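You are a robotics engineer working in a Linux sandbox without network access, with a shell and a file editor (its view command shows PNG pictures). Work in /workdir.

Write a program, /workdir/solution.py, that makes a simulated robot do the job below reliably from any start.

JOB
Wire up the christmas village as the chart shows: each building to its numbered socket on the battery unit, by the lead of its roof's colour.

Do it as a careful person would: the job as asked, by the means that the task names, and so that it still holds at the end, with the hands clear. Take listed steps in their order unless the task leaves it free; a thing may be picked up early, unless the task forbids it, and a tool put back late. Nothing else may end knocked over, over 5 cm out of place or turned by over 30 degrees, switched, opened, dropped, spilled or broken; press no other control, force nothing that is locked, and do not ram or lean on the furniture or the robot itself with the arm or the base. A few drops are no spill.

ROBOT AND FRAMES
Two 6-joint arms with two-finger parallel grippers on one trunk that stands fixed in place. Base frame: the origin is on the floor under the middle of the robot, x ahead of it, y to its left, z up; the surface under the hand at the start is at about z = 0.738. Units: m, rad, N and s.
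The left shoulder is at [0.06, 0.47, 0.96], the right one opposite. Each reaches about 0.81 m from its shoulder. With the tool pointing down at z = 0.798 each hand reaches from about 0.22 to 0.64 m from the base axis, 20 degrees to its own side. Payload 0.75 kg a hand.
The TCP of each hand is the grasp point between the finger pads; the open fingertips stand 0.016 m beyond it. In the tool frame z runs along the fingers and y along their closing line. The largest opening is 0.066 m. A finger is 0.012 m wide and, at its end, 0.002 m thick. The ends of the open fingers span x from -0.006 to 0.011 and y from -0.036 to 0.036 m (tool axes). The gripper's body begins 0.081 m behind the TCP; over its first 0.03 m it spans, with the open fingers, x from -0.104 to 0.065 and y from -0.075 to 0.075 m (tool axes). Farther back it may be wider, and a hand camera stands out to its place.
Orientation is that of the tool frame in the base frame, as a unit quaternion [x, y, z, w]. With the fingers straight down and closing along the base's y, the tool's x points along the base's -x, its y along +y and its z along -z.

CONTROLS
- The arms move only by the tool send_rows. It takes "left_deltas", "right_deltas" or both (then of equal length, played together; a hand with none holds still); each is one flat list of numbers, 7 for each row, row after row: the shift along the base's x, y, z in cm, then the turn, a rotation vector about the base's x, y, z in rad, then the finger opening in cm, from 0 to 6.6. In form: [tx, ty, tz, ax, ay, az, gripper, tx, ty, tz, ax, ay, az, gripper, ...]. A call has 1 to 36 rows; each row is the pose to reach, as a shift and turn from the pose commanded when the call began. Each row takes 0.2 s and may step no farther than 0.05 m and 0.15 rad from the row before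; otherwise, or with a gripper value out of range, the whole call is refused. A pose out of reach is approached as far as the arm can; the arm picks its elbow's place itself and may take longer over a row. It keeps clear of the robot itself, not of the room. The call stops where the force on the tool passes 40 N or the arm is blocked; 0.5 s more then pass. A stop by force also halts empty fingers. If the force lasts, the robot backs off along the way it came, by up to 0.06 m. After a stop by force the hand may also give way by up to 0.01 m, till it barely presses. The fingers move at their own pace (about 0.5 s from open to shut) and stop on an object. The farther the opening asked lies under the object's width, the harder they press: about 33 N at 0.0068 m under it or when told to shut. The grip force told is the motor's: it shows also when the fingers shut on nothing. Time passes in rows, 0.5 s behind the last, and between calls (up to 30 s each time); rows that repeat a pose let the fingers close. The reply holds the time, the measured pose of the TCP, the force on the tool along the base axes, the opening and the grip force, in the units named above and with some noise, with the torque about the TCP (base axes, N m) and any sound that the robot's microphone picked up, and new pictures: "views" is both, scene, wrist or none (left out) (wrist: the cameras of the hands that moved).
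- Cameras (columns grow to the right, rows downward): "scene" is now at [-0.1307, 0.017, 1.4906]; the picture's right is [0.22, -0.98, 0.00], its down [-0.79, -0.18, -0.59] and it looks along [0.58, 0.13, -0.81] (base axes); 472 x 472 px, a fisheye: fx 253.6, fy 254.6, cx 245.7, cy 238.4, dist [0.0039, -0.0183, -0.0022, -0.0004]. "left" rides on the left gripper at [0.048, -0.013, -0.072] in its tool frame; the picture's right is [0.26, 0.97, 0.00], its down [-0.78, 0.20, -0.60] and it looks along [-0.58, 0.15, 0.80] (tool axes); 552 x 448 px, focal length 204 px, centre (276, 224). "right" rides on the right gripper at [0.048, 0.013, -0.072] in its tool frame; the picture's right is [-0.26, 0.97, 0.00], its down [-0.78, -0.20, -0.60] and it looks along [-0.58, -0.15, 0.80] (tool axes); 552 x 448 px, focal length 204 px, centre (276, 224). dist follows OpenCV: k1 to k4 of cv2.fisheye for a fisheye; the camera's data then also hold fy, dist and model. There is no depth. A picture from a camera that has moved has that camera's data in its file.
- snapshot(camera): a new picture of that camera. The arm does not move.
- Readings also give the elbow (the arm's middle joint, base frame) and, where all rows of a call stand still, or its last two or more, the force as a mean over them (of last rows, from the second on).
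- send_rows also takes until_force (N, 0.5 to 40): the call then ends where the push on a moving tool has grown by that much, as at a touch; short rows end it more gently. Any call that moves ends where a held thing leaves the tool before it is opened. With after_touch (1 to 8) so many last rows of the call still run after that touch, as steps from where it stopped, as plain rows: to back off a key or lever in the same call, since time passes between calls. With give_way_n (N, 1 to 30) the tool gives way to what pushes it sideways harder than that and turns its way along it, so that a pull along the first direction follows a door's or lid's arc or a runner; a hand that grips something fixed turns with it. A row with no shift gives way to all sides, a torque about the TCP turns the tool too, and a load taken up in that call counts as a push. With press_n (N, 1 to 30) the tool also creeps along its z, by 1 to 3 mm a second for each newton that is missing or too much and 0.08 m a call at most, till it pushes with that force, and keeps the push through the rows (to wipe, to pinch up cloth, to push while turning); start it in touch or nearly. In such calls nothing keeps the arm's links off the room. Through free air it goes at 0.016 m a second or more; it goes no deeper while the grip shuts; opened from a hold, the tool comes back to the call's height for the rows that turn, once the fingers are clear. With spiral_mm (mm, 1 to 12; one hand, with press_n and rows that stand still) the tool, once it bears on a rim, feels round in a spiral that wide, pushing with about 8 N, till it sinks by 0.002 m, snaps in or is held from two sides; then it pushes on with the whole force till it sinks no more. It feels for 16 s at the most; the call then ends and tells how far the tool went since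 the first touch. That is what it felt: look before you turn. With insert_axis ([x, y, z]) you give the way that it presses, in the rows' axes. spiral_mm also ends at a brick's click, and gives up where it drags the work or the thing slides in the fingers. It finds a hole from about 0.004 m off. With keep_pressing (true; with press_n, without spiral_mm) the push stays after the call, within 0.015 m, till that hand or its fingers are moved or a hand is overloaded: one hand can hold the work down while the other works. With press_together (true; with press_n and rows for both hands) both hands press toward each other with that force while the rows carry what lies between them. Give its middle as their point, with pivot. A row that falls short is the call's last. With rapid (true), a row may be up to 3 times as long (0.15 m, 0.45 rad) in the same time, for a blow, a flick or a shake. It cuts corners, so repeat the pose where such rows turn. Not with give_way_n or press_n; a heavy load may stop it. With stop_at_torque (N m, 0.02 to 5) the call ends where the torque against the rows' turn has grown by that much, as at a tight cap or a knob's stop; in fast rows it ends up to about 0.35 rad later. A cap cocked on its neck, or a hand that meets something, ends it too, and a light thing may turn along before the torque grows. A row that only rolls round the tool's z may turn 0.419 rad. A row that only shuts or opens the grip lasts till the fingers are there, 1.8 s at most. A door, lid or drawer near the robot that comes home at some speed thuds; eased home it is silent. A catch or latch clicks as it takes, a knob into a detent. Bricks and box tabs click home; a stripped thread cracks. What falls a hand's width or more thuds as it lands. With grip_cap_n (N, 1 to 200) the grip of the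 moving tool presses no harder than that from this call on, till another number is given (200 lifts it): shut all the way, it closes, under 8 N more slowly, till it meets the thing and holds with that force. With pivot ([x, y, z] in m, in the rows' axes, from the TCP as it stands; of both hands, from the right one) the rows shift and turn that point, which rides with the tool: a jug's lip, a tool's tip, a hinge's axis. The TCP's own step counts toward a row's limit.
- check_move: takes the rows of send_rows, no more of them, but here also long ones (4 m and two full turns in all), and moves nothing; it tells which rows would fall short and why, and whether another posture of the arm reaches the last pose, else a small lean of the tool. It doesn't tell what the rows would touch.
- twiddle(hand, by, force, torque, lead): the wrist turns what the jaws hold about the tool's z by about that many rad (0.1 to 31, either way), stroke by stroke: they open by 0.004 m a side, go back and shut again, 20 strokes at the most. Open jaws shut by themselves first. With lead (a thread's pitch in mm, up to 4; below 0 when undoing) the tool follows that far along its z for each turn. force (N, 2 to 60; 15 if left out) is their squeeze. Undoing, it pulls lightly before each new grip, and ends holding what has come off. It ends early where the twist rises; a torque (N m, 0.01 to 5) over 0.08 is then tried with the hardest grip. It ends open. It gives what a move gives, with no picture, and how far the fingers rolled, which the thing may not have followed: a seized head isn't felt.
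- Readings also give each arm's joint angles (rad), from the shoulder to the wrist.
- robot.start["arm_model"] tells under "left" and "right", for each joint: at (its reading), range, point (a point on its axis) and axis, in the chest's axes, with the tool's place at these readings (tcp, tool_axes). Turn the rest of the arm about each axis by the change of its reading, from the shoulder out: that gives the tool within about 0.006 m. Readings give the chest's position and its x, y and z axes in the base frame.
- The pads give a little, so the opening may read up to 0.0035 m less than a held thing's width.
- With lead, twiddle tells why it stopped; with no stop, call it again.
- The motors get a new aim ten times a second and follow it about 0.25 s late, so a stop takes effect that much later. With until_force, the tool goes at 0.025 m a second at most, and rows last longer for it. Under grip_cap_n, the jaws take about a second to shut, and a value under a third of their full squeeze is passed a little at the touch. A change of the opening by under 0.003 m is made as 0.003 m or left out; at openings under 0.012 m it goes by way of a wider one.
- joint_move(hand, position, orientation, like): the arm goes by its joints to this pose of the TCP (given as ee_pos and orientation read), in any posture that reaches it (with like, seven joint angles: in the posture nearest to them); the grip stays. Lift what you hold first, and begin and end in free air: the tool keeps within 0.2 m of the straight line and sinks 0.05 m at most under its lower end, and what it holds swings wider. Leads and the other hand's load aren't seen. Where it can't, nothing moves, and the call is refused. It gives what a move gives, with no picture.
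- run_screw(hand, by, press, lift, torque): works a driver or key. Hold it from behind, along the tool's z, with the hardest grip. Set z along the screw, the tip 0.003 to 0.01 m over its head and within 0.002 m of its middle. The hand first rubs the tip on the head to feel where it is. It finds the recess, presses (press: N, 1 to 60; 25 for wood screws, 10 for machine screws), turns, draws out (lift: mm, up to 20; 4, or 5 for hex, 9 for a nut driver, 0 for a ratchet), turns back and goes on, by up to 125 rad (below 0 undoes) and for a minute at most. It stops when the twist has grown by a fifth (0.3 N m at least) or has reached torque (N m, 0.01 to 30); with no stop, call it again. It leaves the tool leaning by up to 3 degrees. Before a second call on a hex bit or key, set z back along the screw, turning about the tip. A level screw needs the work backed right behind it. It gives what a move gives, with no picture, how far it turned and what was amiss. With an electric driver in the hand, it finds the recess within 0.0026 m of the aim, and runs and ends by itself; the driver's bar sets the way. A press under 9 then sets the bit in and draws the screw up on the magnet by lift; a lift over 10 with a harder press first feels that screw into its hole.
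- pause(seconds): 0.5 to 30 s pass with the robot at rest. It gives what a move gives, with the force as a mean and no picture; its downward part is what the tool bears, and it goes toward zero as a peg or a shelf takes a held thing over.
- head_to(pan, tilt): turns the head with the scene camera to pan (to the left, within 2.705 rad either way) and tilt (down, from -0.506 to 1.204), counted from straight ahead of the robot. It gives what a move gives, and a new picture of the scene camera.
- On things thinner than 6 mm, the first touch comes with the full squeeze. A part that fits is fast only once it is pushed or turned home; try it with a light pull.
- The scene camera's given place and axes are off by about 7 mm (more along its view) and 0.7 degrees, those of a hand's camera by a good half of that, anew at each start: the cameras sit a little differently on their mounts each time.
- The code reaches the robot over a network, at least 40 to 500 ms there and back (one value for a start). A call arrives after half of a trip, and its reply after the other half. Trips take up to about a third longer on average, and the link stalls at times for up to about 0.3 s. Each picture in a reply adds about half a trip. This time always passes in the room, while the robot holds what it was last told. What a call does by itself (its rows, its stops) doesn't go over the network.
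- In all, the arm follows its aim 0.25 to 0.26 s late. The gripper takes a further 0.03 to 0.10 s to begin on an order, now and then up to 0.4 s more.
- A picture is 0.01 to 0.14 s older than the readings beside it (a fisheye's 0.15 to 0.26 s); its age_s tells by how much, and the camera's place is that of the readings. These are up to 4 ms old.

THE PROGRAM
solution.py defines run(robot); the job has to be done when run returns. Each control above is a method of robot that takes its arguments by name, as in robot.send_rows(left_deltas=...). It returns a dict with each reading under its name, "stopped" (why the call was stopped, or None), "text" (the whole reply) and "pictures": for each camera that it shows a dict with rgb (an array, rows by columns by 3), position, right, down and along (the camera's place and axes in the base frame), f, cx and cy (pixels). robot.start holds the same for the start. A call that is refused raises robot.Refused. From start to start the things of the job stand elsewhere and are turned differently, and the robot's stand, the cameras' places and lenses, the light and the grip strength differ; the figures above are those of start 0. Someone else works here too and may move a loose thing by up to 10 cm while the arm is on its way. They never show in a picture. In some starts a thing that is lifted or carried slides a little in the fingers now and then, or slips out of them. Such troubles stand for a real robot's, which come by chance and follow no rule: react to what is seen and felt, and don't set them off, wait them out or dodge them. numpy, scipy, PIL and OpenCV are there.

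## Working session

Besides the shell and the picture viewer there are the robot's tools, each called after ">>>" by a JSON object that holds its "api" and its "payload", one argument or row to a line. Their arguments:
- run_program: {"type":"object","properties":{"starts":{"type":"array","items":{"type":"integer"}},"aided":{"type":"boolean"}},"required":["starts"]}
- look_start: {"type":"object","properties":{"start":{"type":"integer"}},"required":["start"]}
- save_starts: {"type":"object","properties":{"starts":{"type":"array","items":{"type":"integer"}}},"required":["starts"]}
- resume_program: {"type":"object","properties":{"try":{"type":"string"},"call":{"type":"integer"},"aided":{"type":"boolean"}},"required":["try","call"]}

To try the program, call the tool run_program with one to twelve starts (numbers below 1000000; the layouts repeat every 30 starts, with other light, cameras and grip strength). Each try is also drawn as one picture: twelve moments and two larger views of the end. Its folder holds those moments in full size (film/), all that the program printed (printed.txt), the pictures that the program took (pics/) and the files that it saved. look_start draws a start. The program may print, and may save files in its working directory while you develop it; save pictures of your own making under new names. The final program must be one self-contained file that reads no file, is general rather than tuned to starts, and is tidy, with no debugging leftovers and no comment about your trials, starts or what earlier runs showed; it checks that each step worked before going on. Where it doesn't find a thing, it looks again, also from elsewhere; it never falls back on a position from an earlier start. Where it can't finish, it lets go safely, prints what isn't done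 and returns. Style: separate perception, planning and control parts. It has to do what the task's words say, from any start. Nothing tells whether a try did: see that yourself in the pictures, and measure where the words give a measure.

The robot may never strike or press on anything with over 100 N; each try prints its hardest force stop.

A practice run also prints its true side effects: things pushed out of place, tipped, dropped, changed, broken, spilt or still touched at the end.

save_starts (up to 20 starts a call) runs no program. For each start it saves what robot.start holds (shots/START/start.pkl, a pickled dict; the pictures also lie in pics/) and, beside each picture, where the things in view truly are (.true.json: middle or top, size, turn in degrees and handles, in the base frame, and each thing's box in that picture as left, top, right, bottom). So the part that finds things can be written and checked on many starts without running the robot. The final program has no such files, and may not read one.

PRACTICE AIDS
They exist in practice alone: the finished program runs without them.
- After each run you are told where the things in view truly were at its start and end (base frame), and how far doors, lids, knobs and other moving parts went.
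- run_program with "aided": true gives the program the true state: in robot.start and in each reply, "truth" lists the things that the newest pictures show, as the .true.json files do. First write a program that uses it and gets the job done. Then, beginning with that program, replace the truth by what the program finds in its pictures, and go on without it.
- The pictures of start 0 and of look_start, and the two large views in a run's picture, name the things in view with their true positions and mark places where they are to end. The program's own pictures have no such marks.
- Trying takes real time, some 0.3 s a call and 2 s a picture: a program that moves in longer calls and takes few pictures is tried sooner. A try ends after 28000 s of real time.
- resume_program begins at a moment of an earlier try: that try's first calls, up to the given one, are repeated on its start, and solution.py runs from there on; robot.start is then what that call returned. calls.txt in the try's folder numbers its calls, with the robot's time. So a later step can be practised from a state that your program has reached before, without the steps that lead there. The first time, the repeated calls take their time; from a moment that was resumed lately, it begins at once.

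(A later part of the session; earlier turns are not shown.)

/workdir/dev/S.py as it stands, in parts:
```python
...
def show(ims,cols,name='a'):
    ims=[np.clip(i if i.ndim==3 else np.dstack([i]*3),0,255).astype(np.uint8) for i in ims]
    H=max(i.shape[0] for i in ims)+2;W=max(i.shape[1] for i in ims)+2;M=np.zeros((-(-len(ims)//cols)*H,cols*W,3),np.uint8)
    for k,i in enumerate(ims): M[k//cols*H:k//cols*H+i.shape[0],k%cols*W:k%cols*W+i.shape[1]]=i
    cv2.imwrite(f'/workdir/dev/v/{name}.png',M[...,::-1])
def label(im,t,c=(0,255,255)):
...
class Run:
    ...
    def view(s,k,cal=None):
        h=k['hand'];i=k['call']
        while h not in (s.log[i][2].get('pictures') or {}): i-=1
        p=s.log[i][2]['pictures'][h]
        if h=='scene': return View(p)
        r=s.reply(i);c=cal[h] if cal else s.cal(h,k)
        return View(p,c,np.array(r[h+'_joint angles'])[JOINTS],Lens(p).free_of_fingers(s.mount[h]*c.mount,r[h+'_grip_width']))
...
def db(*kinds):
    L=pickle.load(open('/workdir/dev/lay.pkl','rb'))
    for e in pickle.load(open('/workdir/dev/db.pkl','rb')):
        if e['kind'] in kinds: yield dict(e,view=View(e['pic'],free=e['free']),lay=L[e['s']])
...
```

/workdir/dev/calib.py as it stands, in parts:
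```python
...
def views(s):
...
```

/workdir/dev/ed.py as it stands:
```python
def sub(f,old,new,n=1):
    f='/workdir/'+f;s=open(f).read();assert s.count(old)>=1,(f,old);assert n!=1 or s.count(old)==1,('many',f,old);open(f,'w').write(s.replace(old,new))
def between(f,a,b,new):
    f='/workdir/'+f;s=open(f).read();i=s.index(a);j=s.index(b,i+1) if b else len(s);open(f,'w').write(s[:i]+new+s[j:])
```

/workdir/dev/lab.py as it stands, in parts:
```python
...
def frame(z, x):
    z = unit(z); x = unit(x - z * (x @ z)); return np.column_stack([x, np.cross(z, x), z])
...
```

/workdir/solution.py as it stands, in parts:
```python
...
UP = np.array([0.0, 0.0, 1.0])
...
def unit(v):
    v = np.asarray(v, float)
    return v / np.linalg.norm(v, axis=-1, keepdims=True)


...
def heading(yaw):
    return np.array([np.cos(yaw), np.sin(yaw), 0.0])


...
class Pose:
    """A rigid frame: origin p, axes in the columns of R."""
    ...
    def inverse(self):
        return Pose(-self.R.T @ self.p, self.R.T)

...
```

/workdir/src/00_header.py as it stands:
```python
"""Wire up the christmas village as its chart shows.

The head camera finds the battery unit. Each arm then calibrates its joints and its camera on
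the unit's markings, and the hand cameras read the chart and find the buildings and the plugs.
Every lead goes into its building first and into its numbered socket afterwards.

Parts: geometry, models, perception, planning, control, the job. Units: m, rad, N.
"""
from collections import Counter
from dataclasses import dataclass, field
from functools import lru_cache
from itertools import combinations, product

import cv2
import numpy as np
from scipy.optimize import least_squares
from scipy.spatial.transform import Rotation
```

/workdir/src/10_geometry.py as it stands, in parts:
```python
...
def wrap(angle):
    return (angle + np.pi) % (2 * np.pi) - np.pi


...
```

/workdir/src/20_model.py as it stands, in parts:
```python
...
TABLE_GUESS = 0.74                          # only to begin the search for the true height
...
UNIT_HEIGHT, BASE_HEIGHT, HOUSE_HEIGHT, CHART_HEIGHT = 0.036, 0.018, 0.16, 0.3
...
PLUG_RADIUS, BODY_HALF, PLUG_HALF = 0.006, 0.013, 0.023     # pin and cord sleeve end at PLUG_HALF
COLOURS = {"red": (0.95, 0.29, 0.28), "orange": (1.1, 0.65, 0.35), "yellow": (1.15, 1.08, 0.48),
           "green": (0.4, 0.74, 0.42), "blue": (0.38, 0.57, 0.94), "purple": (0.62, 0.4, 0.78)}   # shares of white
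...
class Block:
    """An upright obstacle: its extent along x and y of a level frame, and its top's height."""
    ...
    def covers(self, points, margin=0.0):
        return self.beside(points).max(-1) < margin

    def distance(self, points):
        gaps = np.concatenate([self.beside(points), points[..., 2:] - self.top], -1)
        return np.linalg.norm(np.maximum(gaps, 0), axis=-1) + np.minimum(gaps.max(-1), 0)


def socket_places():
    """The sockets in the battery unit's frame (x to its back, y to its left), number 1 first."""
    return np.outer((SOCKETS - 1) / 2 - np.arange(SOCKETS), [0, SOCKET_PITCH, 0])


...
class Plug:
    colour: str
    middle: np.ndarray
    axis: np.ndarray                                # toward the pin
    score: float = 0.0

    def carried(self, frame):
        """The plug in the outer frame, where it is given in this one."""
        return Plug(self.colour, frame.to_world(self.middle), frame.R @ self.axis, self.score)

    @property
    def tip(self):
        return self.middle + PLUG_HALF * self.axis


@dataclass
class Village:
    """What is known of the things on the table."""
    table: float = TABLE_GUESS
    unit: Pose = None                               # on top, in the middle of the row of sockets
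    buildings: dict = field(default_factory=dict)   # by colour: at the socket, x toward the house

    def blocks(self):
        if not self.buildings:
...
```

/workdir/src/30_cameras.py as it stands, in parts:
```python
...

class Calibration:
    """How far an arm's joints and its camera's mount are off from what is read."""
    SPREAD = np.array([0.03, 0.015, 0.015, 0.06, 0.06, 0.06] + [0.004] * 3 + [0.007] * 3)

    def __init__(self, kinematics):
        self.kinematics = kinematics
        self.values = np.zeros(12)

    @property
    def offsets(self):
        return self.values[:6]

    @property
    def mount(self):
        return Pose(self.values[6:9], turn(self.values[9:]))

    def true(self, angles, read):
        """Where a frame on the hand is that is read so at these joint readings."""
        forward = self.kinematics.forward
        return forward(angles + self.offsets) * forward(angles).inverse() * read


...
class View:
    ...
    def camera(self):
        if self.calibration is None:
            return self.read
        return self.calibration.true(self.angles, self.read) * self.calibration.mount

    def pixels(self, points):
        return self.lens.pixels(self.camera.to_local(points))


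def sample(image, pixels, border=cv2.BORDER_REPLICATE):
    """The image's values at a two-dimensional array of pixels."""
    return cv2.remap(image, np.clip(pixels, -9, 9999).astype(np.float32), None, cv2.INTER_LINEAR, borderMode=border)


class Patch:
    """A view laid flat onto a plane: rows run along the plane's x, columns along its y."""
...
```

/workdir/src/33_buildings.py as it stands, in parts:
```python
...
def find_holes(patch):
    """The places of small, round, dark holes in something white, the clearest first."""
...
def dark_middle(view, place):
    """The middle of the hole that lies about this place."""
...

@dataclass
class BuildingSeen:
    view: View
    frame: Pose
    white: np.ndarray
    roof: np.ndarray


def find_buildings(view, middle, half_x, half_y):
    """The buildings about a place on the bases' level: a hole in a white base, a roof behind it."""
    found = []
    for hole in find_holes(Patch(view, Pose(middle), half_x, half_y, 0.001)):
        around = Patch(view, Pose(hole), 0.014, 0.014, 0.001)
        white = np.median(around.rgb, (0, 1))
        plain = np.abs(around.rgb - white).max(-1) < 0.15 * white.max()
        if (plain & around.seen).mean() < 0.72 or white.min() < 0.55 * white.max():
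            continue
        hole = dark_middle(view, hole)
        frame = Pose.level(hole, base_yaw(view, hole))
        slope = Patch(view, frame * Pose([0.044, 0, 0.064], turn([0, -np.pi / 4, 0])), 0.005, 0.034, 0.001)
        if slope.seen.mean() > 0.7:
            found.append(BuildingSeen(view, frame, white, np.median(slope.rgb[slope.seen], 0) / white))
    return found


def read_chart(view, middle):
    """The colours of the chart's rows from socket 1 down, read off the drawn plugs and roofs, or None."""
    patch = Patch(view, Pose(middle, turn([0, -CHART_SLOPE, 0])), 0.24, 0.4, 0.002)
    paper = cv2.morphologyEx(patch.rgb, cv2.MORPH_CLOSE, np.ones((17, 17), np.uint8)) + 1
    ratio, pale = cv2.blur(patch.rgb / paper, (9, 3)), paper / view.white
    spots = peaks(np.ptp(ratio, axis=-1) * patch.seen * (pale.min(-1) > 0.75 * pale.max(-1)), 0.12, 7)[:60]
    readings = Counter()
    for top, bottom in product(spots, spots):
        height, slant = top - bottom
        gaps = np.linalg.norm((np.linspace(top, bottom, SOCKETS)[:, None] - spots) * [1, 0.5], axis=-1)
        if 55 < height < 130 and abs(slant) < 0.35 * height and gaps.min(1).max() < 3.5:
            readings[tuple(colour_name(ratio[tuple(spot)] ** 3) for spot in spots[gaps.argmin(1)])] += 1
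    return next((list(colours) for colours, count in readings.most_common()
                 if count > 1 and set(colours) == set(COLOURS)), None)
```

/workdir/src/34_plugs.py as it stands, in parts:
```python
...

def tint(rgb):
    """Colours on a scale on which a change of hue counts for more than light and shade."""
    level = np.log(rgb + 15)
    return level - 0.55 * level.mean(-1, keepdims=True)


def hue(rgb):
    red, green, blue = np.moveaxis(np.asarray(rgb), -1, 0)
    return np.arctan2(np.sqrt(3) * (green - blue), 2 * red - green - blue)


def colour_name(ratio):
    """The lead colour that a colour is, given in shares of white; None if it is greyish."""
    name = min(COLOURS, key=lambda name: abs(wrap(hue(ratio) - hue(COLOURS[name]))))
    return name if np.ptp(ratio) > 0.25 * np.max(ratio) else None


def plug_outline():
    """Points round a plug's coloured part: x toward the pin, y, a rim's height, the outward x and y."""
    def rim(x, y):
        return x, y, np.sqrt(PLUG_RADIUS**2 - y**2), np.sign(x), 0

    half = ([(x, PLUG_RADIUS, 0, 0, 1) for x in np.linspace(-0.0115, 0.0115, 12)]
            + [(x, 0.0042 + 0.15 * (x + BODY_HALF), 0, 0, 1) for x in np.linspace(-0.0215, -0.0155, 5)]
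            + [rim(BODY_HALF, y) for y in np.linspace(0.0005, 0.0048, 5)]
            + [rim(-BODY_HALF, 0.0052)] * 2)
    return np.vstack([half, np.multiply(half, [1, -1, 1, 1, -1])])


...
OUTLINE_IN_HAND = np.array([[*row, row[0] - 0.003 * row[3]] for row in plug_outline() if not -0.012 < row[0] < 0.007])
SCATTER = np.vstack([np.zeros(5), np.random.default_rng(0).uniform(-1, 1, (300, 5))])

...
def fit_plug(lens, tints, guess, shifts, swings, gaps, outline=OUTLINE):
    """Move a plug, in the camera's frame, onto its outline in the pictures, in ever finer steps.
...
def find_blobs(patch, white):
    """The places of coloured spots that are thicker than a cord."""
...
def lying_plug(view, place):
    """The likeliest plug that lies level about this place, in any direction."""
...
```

```bash
cd /workdir && python3 - <<'E'
import sys;sys.path.insert(0,'/workdir/dev')
from ed import *
f='src/33_buildings.py'
sub(f,'''    roof: np.ndarray
''','''    colour: str
''')
sub(f,'''        if slope.seen.mean() > 0.7:
            found.append(BuildingSeen(view, frame, white, np.median(slope.rgb[slope.seen], 0) / white))
''','''        shares = {name: np.mean(coloured(slope.rgb / white, name) & slope.seen) for name in COLOURS}
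        if slope.seen.mean() > 0.7 and max(shares.values()) > 0.15:
            found.append(BuildingSeen(view, frame, white, max(shares, key=shares.get)))
            found[-1].shares = shares
''')
sub('src/34_plugs.py','def plug_outline','''def coloured(ratio, name):
    """Which of these colours, given in shares of white, are of a lead's colour."""
    return ((abs(wrap(hue(ratio) - hue(COLOURS[name]))) < np.radians(25 if name in ("green", "purple") else 12))
            & (np.ptp(ratio, axis=-1) > 0.5 * np.ptp(COLOURS[name])))


def plug_outline''')
sub(f,'''    return next((list(colours)''','''    read_chart.readings = readings
    return next((list(colours)''')
E
cat > dev/t.py <<'E'
import sys;sys.path.insert(0,'/workdir/dev')
from S import *
for e in db('chart'):
    H=np.array([p for p,_ in e['lay']['holes'].values()]);c=np.r_[H[:,0].mean()+.24,e['unit'][0][1],e['table']+.15];e['view'].white=e['white']
    r=read_chart(e['view'],c);print(e['s'],{''.join((x or '-')[0] for x in k):n for k,n in read_chart.readings.items()},end=' | ')
print()
X={}
for e in db('houses'):
    for b in find_buildings(e['view'],np.r_[e['unit'][0][0]+.12,0,e['table']+.018],.14,.55):
        c,(p,y)=min(e['lay']['holes'].items(),key=lambda kv:np.linalg.norm(kv[1][0]-b.frame.p))
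        if np.linalg.norm(p-b.frame.p)<.04: X.setdefault(c,[]).append((b.shares[c],max(v for k,v in b.shares.items() if k!=c),b.colour,e['s']))
for c,x in X.items(): print(c,len(x),np.percentile([a[:2] for a in x],[0,5,50,95,100],axis=0).T.ravel(),[(s,n) for _,_,n,s in x if n!=c])
E
python3 dev/t.py
```

```text
0 {'bgrpyr': 3, 'bgrpyo': 1} | 0 {'bgrpyr': 3} | 1 {'bgrpyr': 3} | 1 {'bgrpyr': 3} | 2 {'bgrpyr': 3, 'bgrpyo': 3} | 2 {'bgrpyr': 3} | 3 {'bgrpyr': 3} | 3 {'bgrpyo': 2, 'bgrpyr': 1} | 4 {'bgrpyr': 3} | 4 {'bgrpyr': 3} | 5 {'bgrpyr': 3, 'bgrpyo': 1} | 5 {'bgrpyr': 3} | 6 {'bgrpyo': 3} | 6 {'bgrpyr': 2} | 7 {'bgrpyo': 3, 'bgrpyr': 2} | 7 {'bgrpyr': 3, 'bgrpyo': 2} | 8 {'bgrpyo': 3} | 8 {'bgrpyr': 2, 'bgrpyo': 1} | 9 {'bgrpyo': 3} | 9 {'bgrpyo': 3} | 10 {'bgrpyr': 3, 'bgrpyo': 1} | 10 {'bgrpyr': 2, 'bgrpyo': 1} | 11 {'bgrpyr': 2, 'bgrpyo': 1} | 11 {'bgrpyo': 3} | 12 {'bgrpyr': 1, 'bgrpyo': 10} | 12 {'bgrpyr': 3} | 14 {'bgrpyo': 2} | 14 {'bgrpyr': 3} | 15 {'bgrpyr': 3, 'bgrpyo': 1} | 15 {'bgrpyr': 3} | 16 {'bgrpyo': 3} | 16 {'bgrpyr': 3} | 23 {'bgrpyr': 2, 'bgrpyo': 1} | 23 {'bgrpyo': 3} | 26 {'bgrpyo': 4} | 26 {'bgrpyr': 3} | 
yellow 62 [0.73 0.85 1.   1.   1.   0.   0.   0.   0.   0.  ] []
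green 62 [0.77 0.89 1.   1.   1.   0.   0.   0.   0.   0.  ] []
blue 54 [0.75 0.8  1.   1.   1.   0.   0.   0.   0.   0.  ] []
orange 61 [0.71 0.87 1.   1.   1.   0.   0.   0.   0.   0.  ] []
red 38 [0.78 0.92 1.   1.   1.   0.   0.   0.   0.   0.02] []
purple 37 [0.18 0.22 0.44 0.81 0.87 0.   0.   0.   0.02 0.09] []
```

```bash
cd /workdir && grep -n "press_n" runs/010_start0/solution.py runs/009_start0/solution.py | cut -c1-200; python3 - <<'E'
import pickle
log=pickle.load(open('/workdir/runs/010_start0/log.pkl','rb'))
for n,k,r in log[3:4]:
    print(n,{a:b for a,b in r.items() if a not in('pictures','truth','_cmd','text')})
    p=r['pictures']['left'];print({a:b for a,b in p.items() if a!='rgb'})
E
python3 - <<'E'
import sys;sys.path.insert(0,'/workdir/dev')
from ed import *
import re
f='src/33_buildings.py'
sub(f,"    read_chart.readings = readings\n","");sub(f," ** 3)",")");sub(f,"            found[-1].shares = shares\n","");sub(f,"max(shares.values()) > 0.15","max(shares.values()) > 0.12")
s=open('/workdir/src/34_plugs.py').read()
i,j=s.index('def tint'),s.index('def plug_outline')
col=s[i:j];open('/workdir/src/34_plugs.py','w').write(s[:i]+s[j:])
col=col.replace('''    """The lead colour that a colour is, given in shares of white; None if it is greyish."""
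    name = min(COLOURS, key=lambda name: abs(wrap(hue(ratio) - hue(COLOURS[name]))))
    return name if np.ptp(ratio) > 0.25 * np.max(ratio) else None
''','''    """The lead colour that is nearest in hue to a colour, given in shares of white."""
    return min(COLOURS, key=lambda name: abs(wrap(hue(ratio) - hue(COLOURS[name]))))
''')
f='src/30_cameras.py'
sub(f,'class Calibration:',col+'class Calibration:')
sub(f,'''        self.values = np.zeros(12)
''','''        self.values = np.zeros(12)
        self.white = np.full(3, 200.0)
''')
sub(f,'''    def pixels(self, points):
        return self.lens''','''    @property
    def white(self):
        return self.calibration.white

    @cached_property
    def tint(self):
        return tint(self.rgb)

    def shows(self, points):
        return sample(self.free, self.pixels(points).reshape(1, -1, 2), cv2.BORDER_CONSTANT).all()

    def pixels(self, points):
        return self.lens''')
sub('src/00_header.py','import lru_cache','import cached_property, lru_cache')

between('src/20_model.py','@dataclass\nclass Village',None,'''@dataclass(frozen=True)
class End:
    """One of the twelve connections to make."""
    colour: str
    at_unit: bool

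    def __str__(self):
        return f"{self.colour} lead at the {'battery unit' if self.at_unit else 'building'}"


@dataclass
class Village:
    """What is known of the things on the table."""
    table: float = TABLE_GUESS
    unit: Pose = None                               # on top, in the middle of the row of sockets
    buildings: dict = field(default_factory=dict)   # by colour: at the socket, x toward the house
    chart: list = None                              # the colour for each of the unit's sockets
    loose: list = field(default_factory=list)       # plugs, as they were last seen lying
    seated: set = field(default_factory=set)        # ends

    def socket(self, end):
        if end.at_unit:
            return self.unit * Pose(socket_places()[self.chart.index(end.colour)])
        return self.buildings[end.colour]

    def flats(self):
        """What a plug can lie on."""
        return [Block(self.unit, (-1, 1), (-1, 1), self.table),
                Block(self.unit, (-0.044, 0.036), (-0.125, 0.125), self.table + UNIT_HEIGHT),
                *(Block(frame, (-0.022, 0.102), (-0.05, 0.05), self.table + BASE_HEIGHT)
                  for frame in self.buildings.values())]

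    def uprights(self):
        """The houses, the seated plugs and the chart."""
        row = Pose([np.median([frame.p[0] for frame in self.buildings.values()]), 0, 0])
        sockets = [self.socket(end) for end in self.seated]
        width = (-PLUG_RADIUS, PLUG_RADIUS)
        return [*(Block(frame, (0.03, 0.102), (-0.046, 0.046), self.table + HOUSE_HEIGHT)
                  for frame in self.buildings.values()),
                *(Block(socket, width, width, socket.p[2] + BODY_HALF + PLUG_HALF) for socket in sockets),
                Block(row, (0.15, 1), (-1, 1), self.table + CHART_HEIGHT)]

    def blocks(self):
        """All obstacles; until the buildings are found, generous steps over where they may be."""
        if self.buildings:
            return self.flats() + self.uprights()
        ahead = Pose([self.unit.p[0] if self.unit else 0.4, 0, 0])
        return [Block(ahead, (-1, 1), (-1, 1), self.table + 0.07),
                Block(ahead, (0.06, 1), (-1, 1), self.table + HOUSE_HEIGHT + 0.01),
                Block(ahead, (0.22, 1), (-1, 1), self.table + CHART_HEIGHT)]
''')
E
cat >> src/34_plugs.py <<'E'


def resting_place(view, place, village):
    """Where a plug lies that is seen in the direction of this place; None if something upright is there."""
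    eye = view.camera.p

    def on_ray(height):
        return eye + np.multiply.outer((height - eye[2]) / (place[2] - eye[2]), place - eye)

    top = max(flat.top for flat in village.flats() if flat.covers(on_ray(flat.top + PLUG_RADIUS)))
    ray = on_ray(top + np.arange(PLUG_RADIUS, 0.09, 0.004))
    return ray[0] if all(block.distance(ray).min() > 0.003 for block in village.uprights()) else None


def in_plain_sight(view, place):
    down = place - view.camera.p
    around = place + 0.018 * np.array([heading(yaw) for yaw in np.arange(6) * np.pi / 3])
    return np.hypot(*down[:2]) < -down[2] and view.shows(around)


def find_plugs(view, village):
    """The loose plugs under a hand's camera."""
    below = np.r_[view.camera.p[:2], village.table + PLUG_RADIUS]
    radius = view.camera.p[2] - below[2]
    found = []
    for blob in find_blobs(Patch(view, Pose(below), radius, radius, 0.0015), view.white):
        place = resting_place(view, blob, village) if in_plain_sight(view, blob) else None
        if place is not None:
            found.append(lying_plug(view, place))
    return [plug for plug in found if plug.score > LEAST_PLUG_SCORE
            and plug is max((other for other in found if np.linalg.norm(other.middle - plug.middle) < 0.011),
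                            key=lambda other: other.score)]


def refind_plug(view, plug):
    """A closer look at a plug that was seen before; None if it isn't there."""
    across = np.cross(UP, plug.axis)
    for aside in (0, 0.008, -0.008):
        found = lying_plug(view, plug.middle + aside * across)
        if found.colour == plug.colour and found.score > LEAST_PLUG_SCORE:
            return found
    return None


def held_plug(views, mount, guess):
    """How a plug sits between the fingers, in the tool's frame, from views in which it sits the same."""
    lens, tints = views[0].lens, [view.tint for view in views]
    plug = Plug(guess.colour, guess.middle * [1, 0, 1], guess.axis).carried(mount.inverse())
    deeper = np.cross(mount.R[1], plug.axis)
    plug = fit_plug(lens, tints, plug, np.array([0.006 * plug.axis, 0.006 * deeper]), [0.25 * deeper],
                    (0.0015, 0.0012, 0.001), OUTLINE_IN_HAND)
    plug = fit_plug(lens, tints, plug, np.array([0.001 * plug.axis, 0.003 * unit(plug.middle), 0.0005 * mount.R[1]]),
                    [0.12 * deeper], (0.0008, 0.0007, 0.0006, 0.0006), OUTLINE_IN_HAND)
    return plug.carried(mount)
E
python3 - <<'E'
import sys;sys.path.insert(0,'/workdir/dev')
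from ed import *
sub('src/34_plugs.py','SCATTER =','LEAST_PLUG_SCORE = 0.2\nSCATTER =')
E
cat > src/35_sockets.py <<'E'
# ----------------------------------------------------------------------------
# Perception: a socket from close by
# ----------------------------------------------------------------------------

def sight_hole(view, place, within):
    """The middle of the empty socket that lies within this distance of a place, or None."""
    holes = find_holes(Patch(view, Pose(place), within + 0.012, within + 0.012, 0.0007))
    holes = [hole for hole in holes if np.linalg.norm(hole - place) < within]
    return dark_middle(view, holes[0]) if holes else None


def crossing(rays, height):
    """The place where lines of sight (eye, place seen) meet, given its height roughly."""
    rows, values = [0.08 * UP[None]], [[0.08 * height]]
    for eye, seen in rays:
        along = unit(seen - eye)
        rows.append((np.eye(3) - np.outer(along, along)) * 0.1 / np.linalg.norm(seen - eye))
        values.append(rows[-1] @ eye)
    return np.linalg.lstsq(np.vstack(rows), np.concatenate(values), rcond=None)[0]
E
```

```text
runs/010_start0/solution.py:8:            g.step(h,[0,0,0],hold=10,press_n=f,insert_axis=[0,0,-1],views='wrist');T()
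runs/009_start0/solution.py:10:        g.step(h,[0,0,0],press_n=15,spiral_mm=5,insert_axis=[0,0,-1],views='wrist');T();X();g.snap('right')
send_rows {'stopped': None, 'time_s': 74.2, 'left_ee_pos': [0.403, 0.1631, 0.7886], 'left_orientation': [0.054, 0.918, -0.044, 0.391], 'left_contact_force': [-4.3, 6.7, 21.1], 'left_mean force': [-2.96, 5.63, 19.68], 'left_torque': [0.15, -0.13, 0.01], 'left_grip_width': 0.0104, 'left_finger_force': 33.1, 'left_joint angles': [0.953, 0.527, 0.0, 2.115, 1.34, -0.552, -0.648], 'left_elbow': [0.1771, 0.3049, 1.189], 'right_ee_pos': [0.3619, 0.0153, 0.8442], 'right_orientation': [-0.435, 0.789, 0.197, 0.388], 'right_contact_force': [-1.1, -2.0, 1.1], 'right_mean force': [-1.23, -2.2, 1.07], 'right_torque': [-0.01, 0.03, 0.02], 'right_grip_width': 0.066, 'right_finger_force': 0.1, 'right_joint angles': [1.03, 0.55, 0.0, 1.826, 0.309, -0.138, -0.305], 'right_elbow': [0.1669, -0.292, 1.1851], "left joints allow a turn about the tool's z of": [2.269, -3.665], 'chest position': [-0.0004, -0.0001, 0.96], 'chest axes': [[1.0, 0.0, 0.0004], [0.0, 1.0, -0.0001], [-0.0004, 0.0001, 1.0]], 'head pan, tilt': [0.22, 0.939], 'heard': 'snap'}
{'position': array([0.3159, 0.1622, 0.8029]), 'right': array([-0.0457,  0.974 , -0.2222]), 'down': array([0.135 , 0.2264, 0.9646]), 'along': array([ 0.9898,  0.0141, -0.1419]), 'f': 203.6, 'cx': 276.0, 'cy': 224.0, 'age_s': 0.093}
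```

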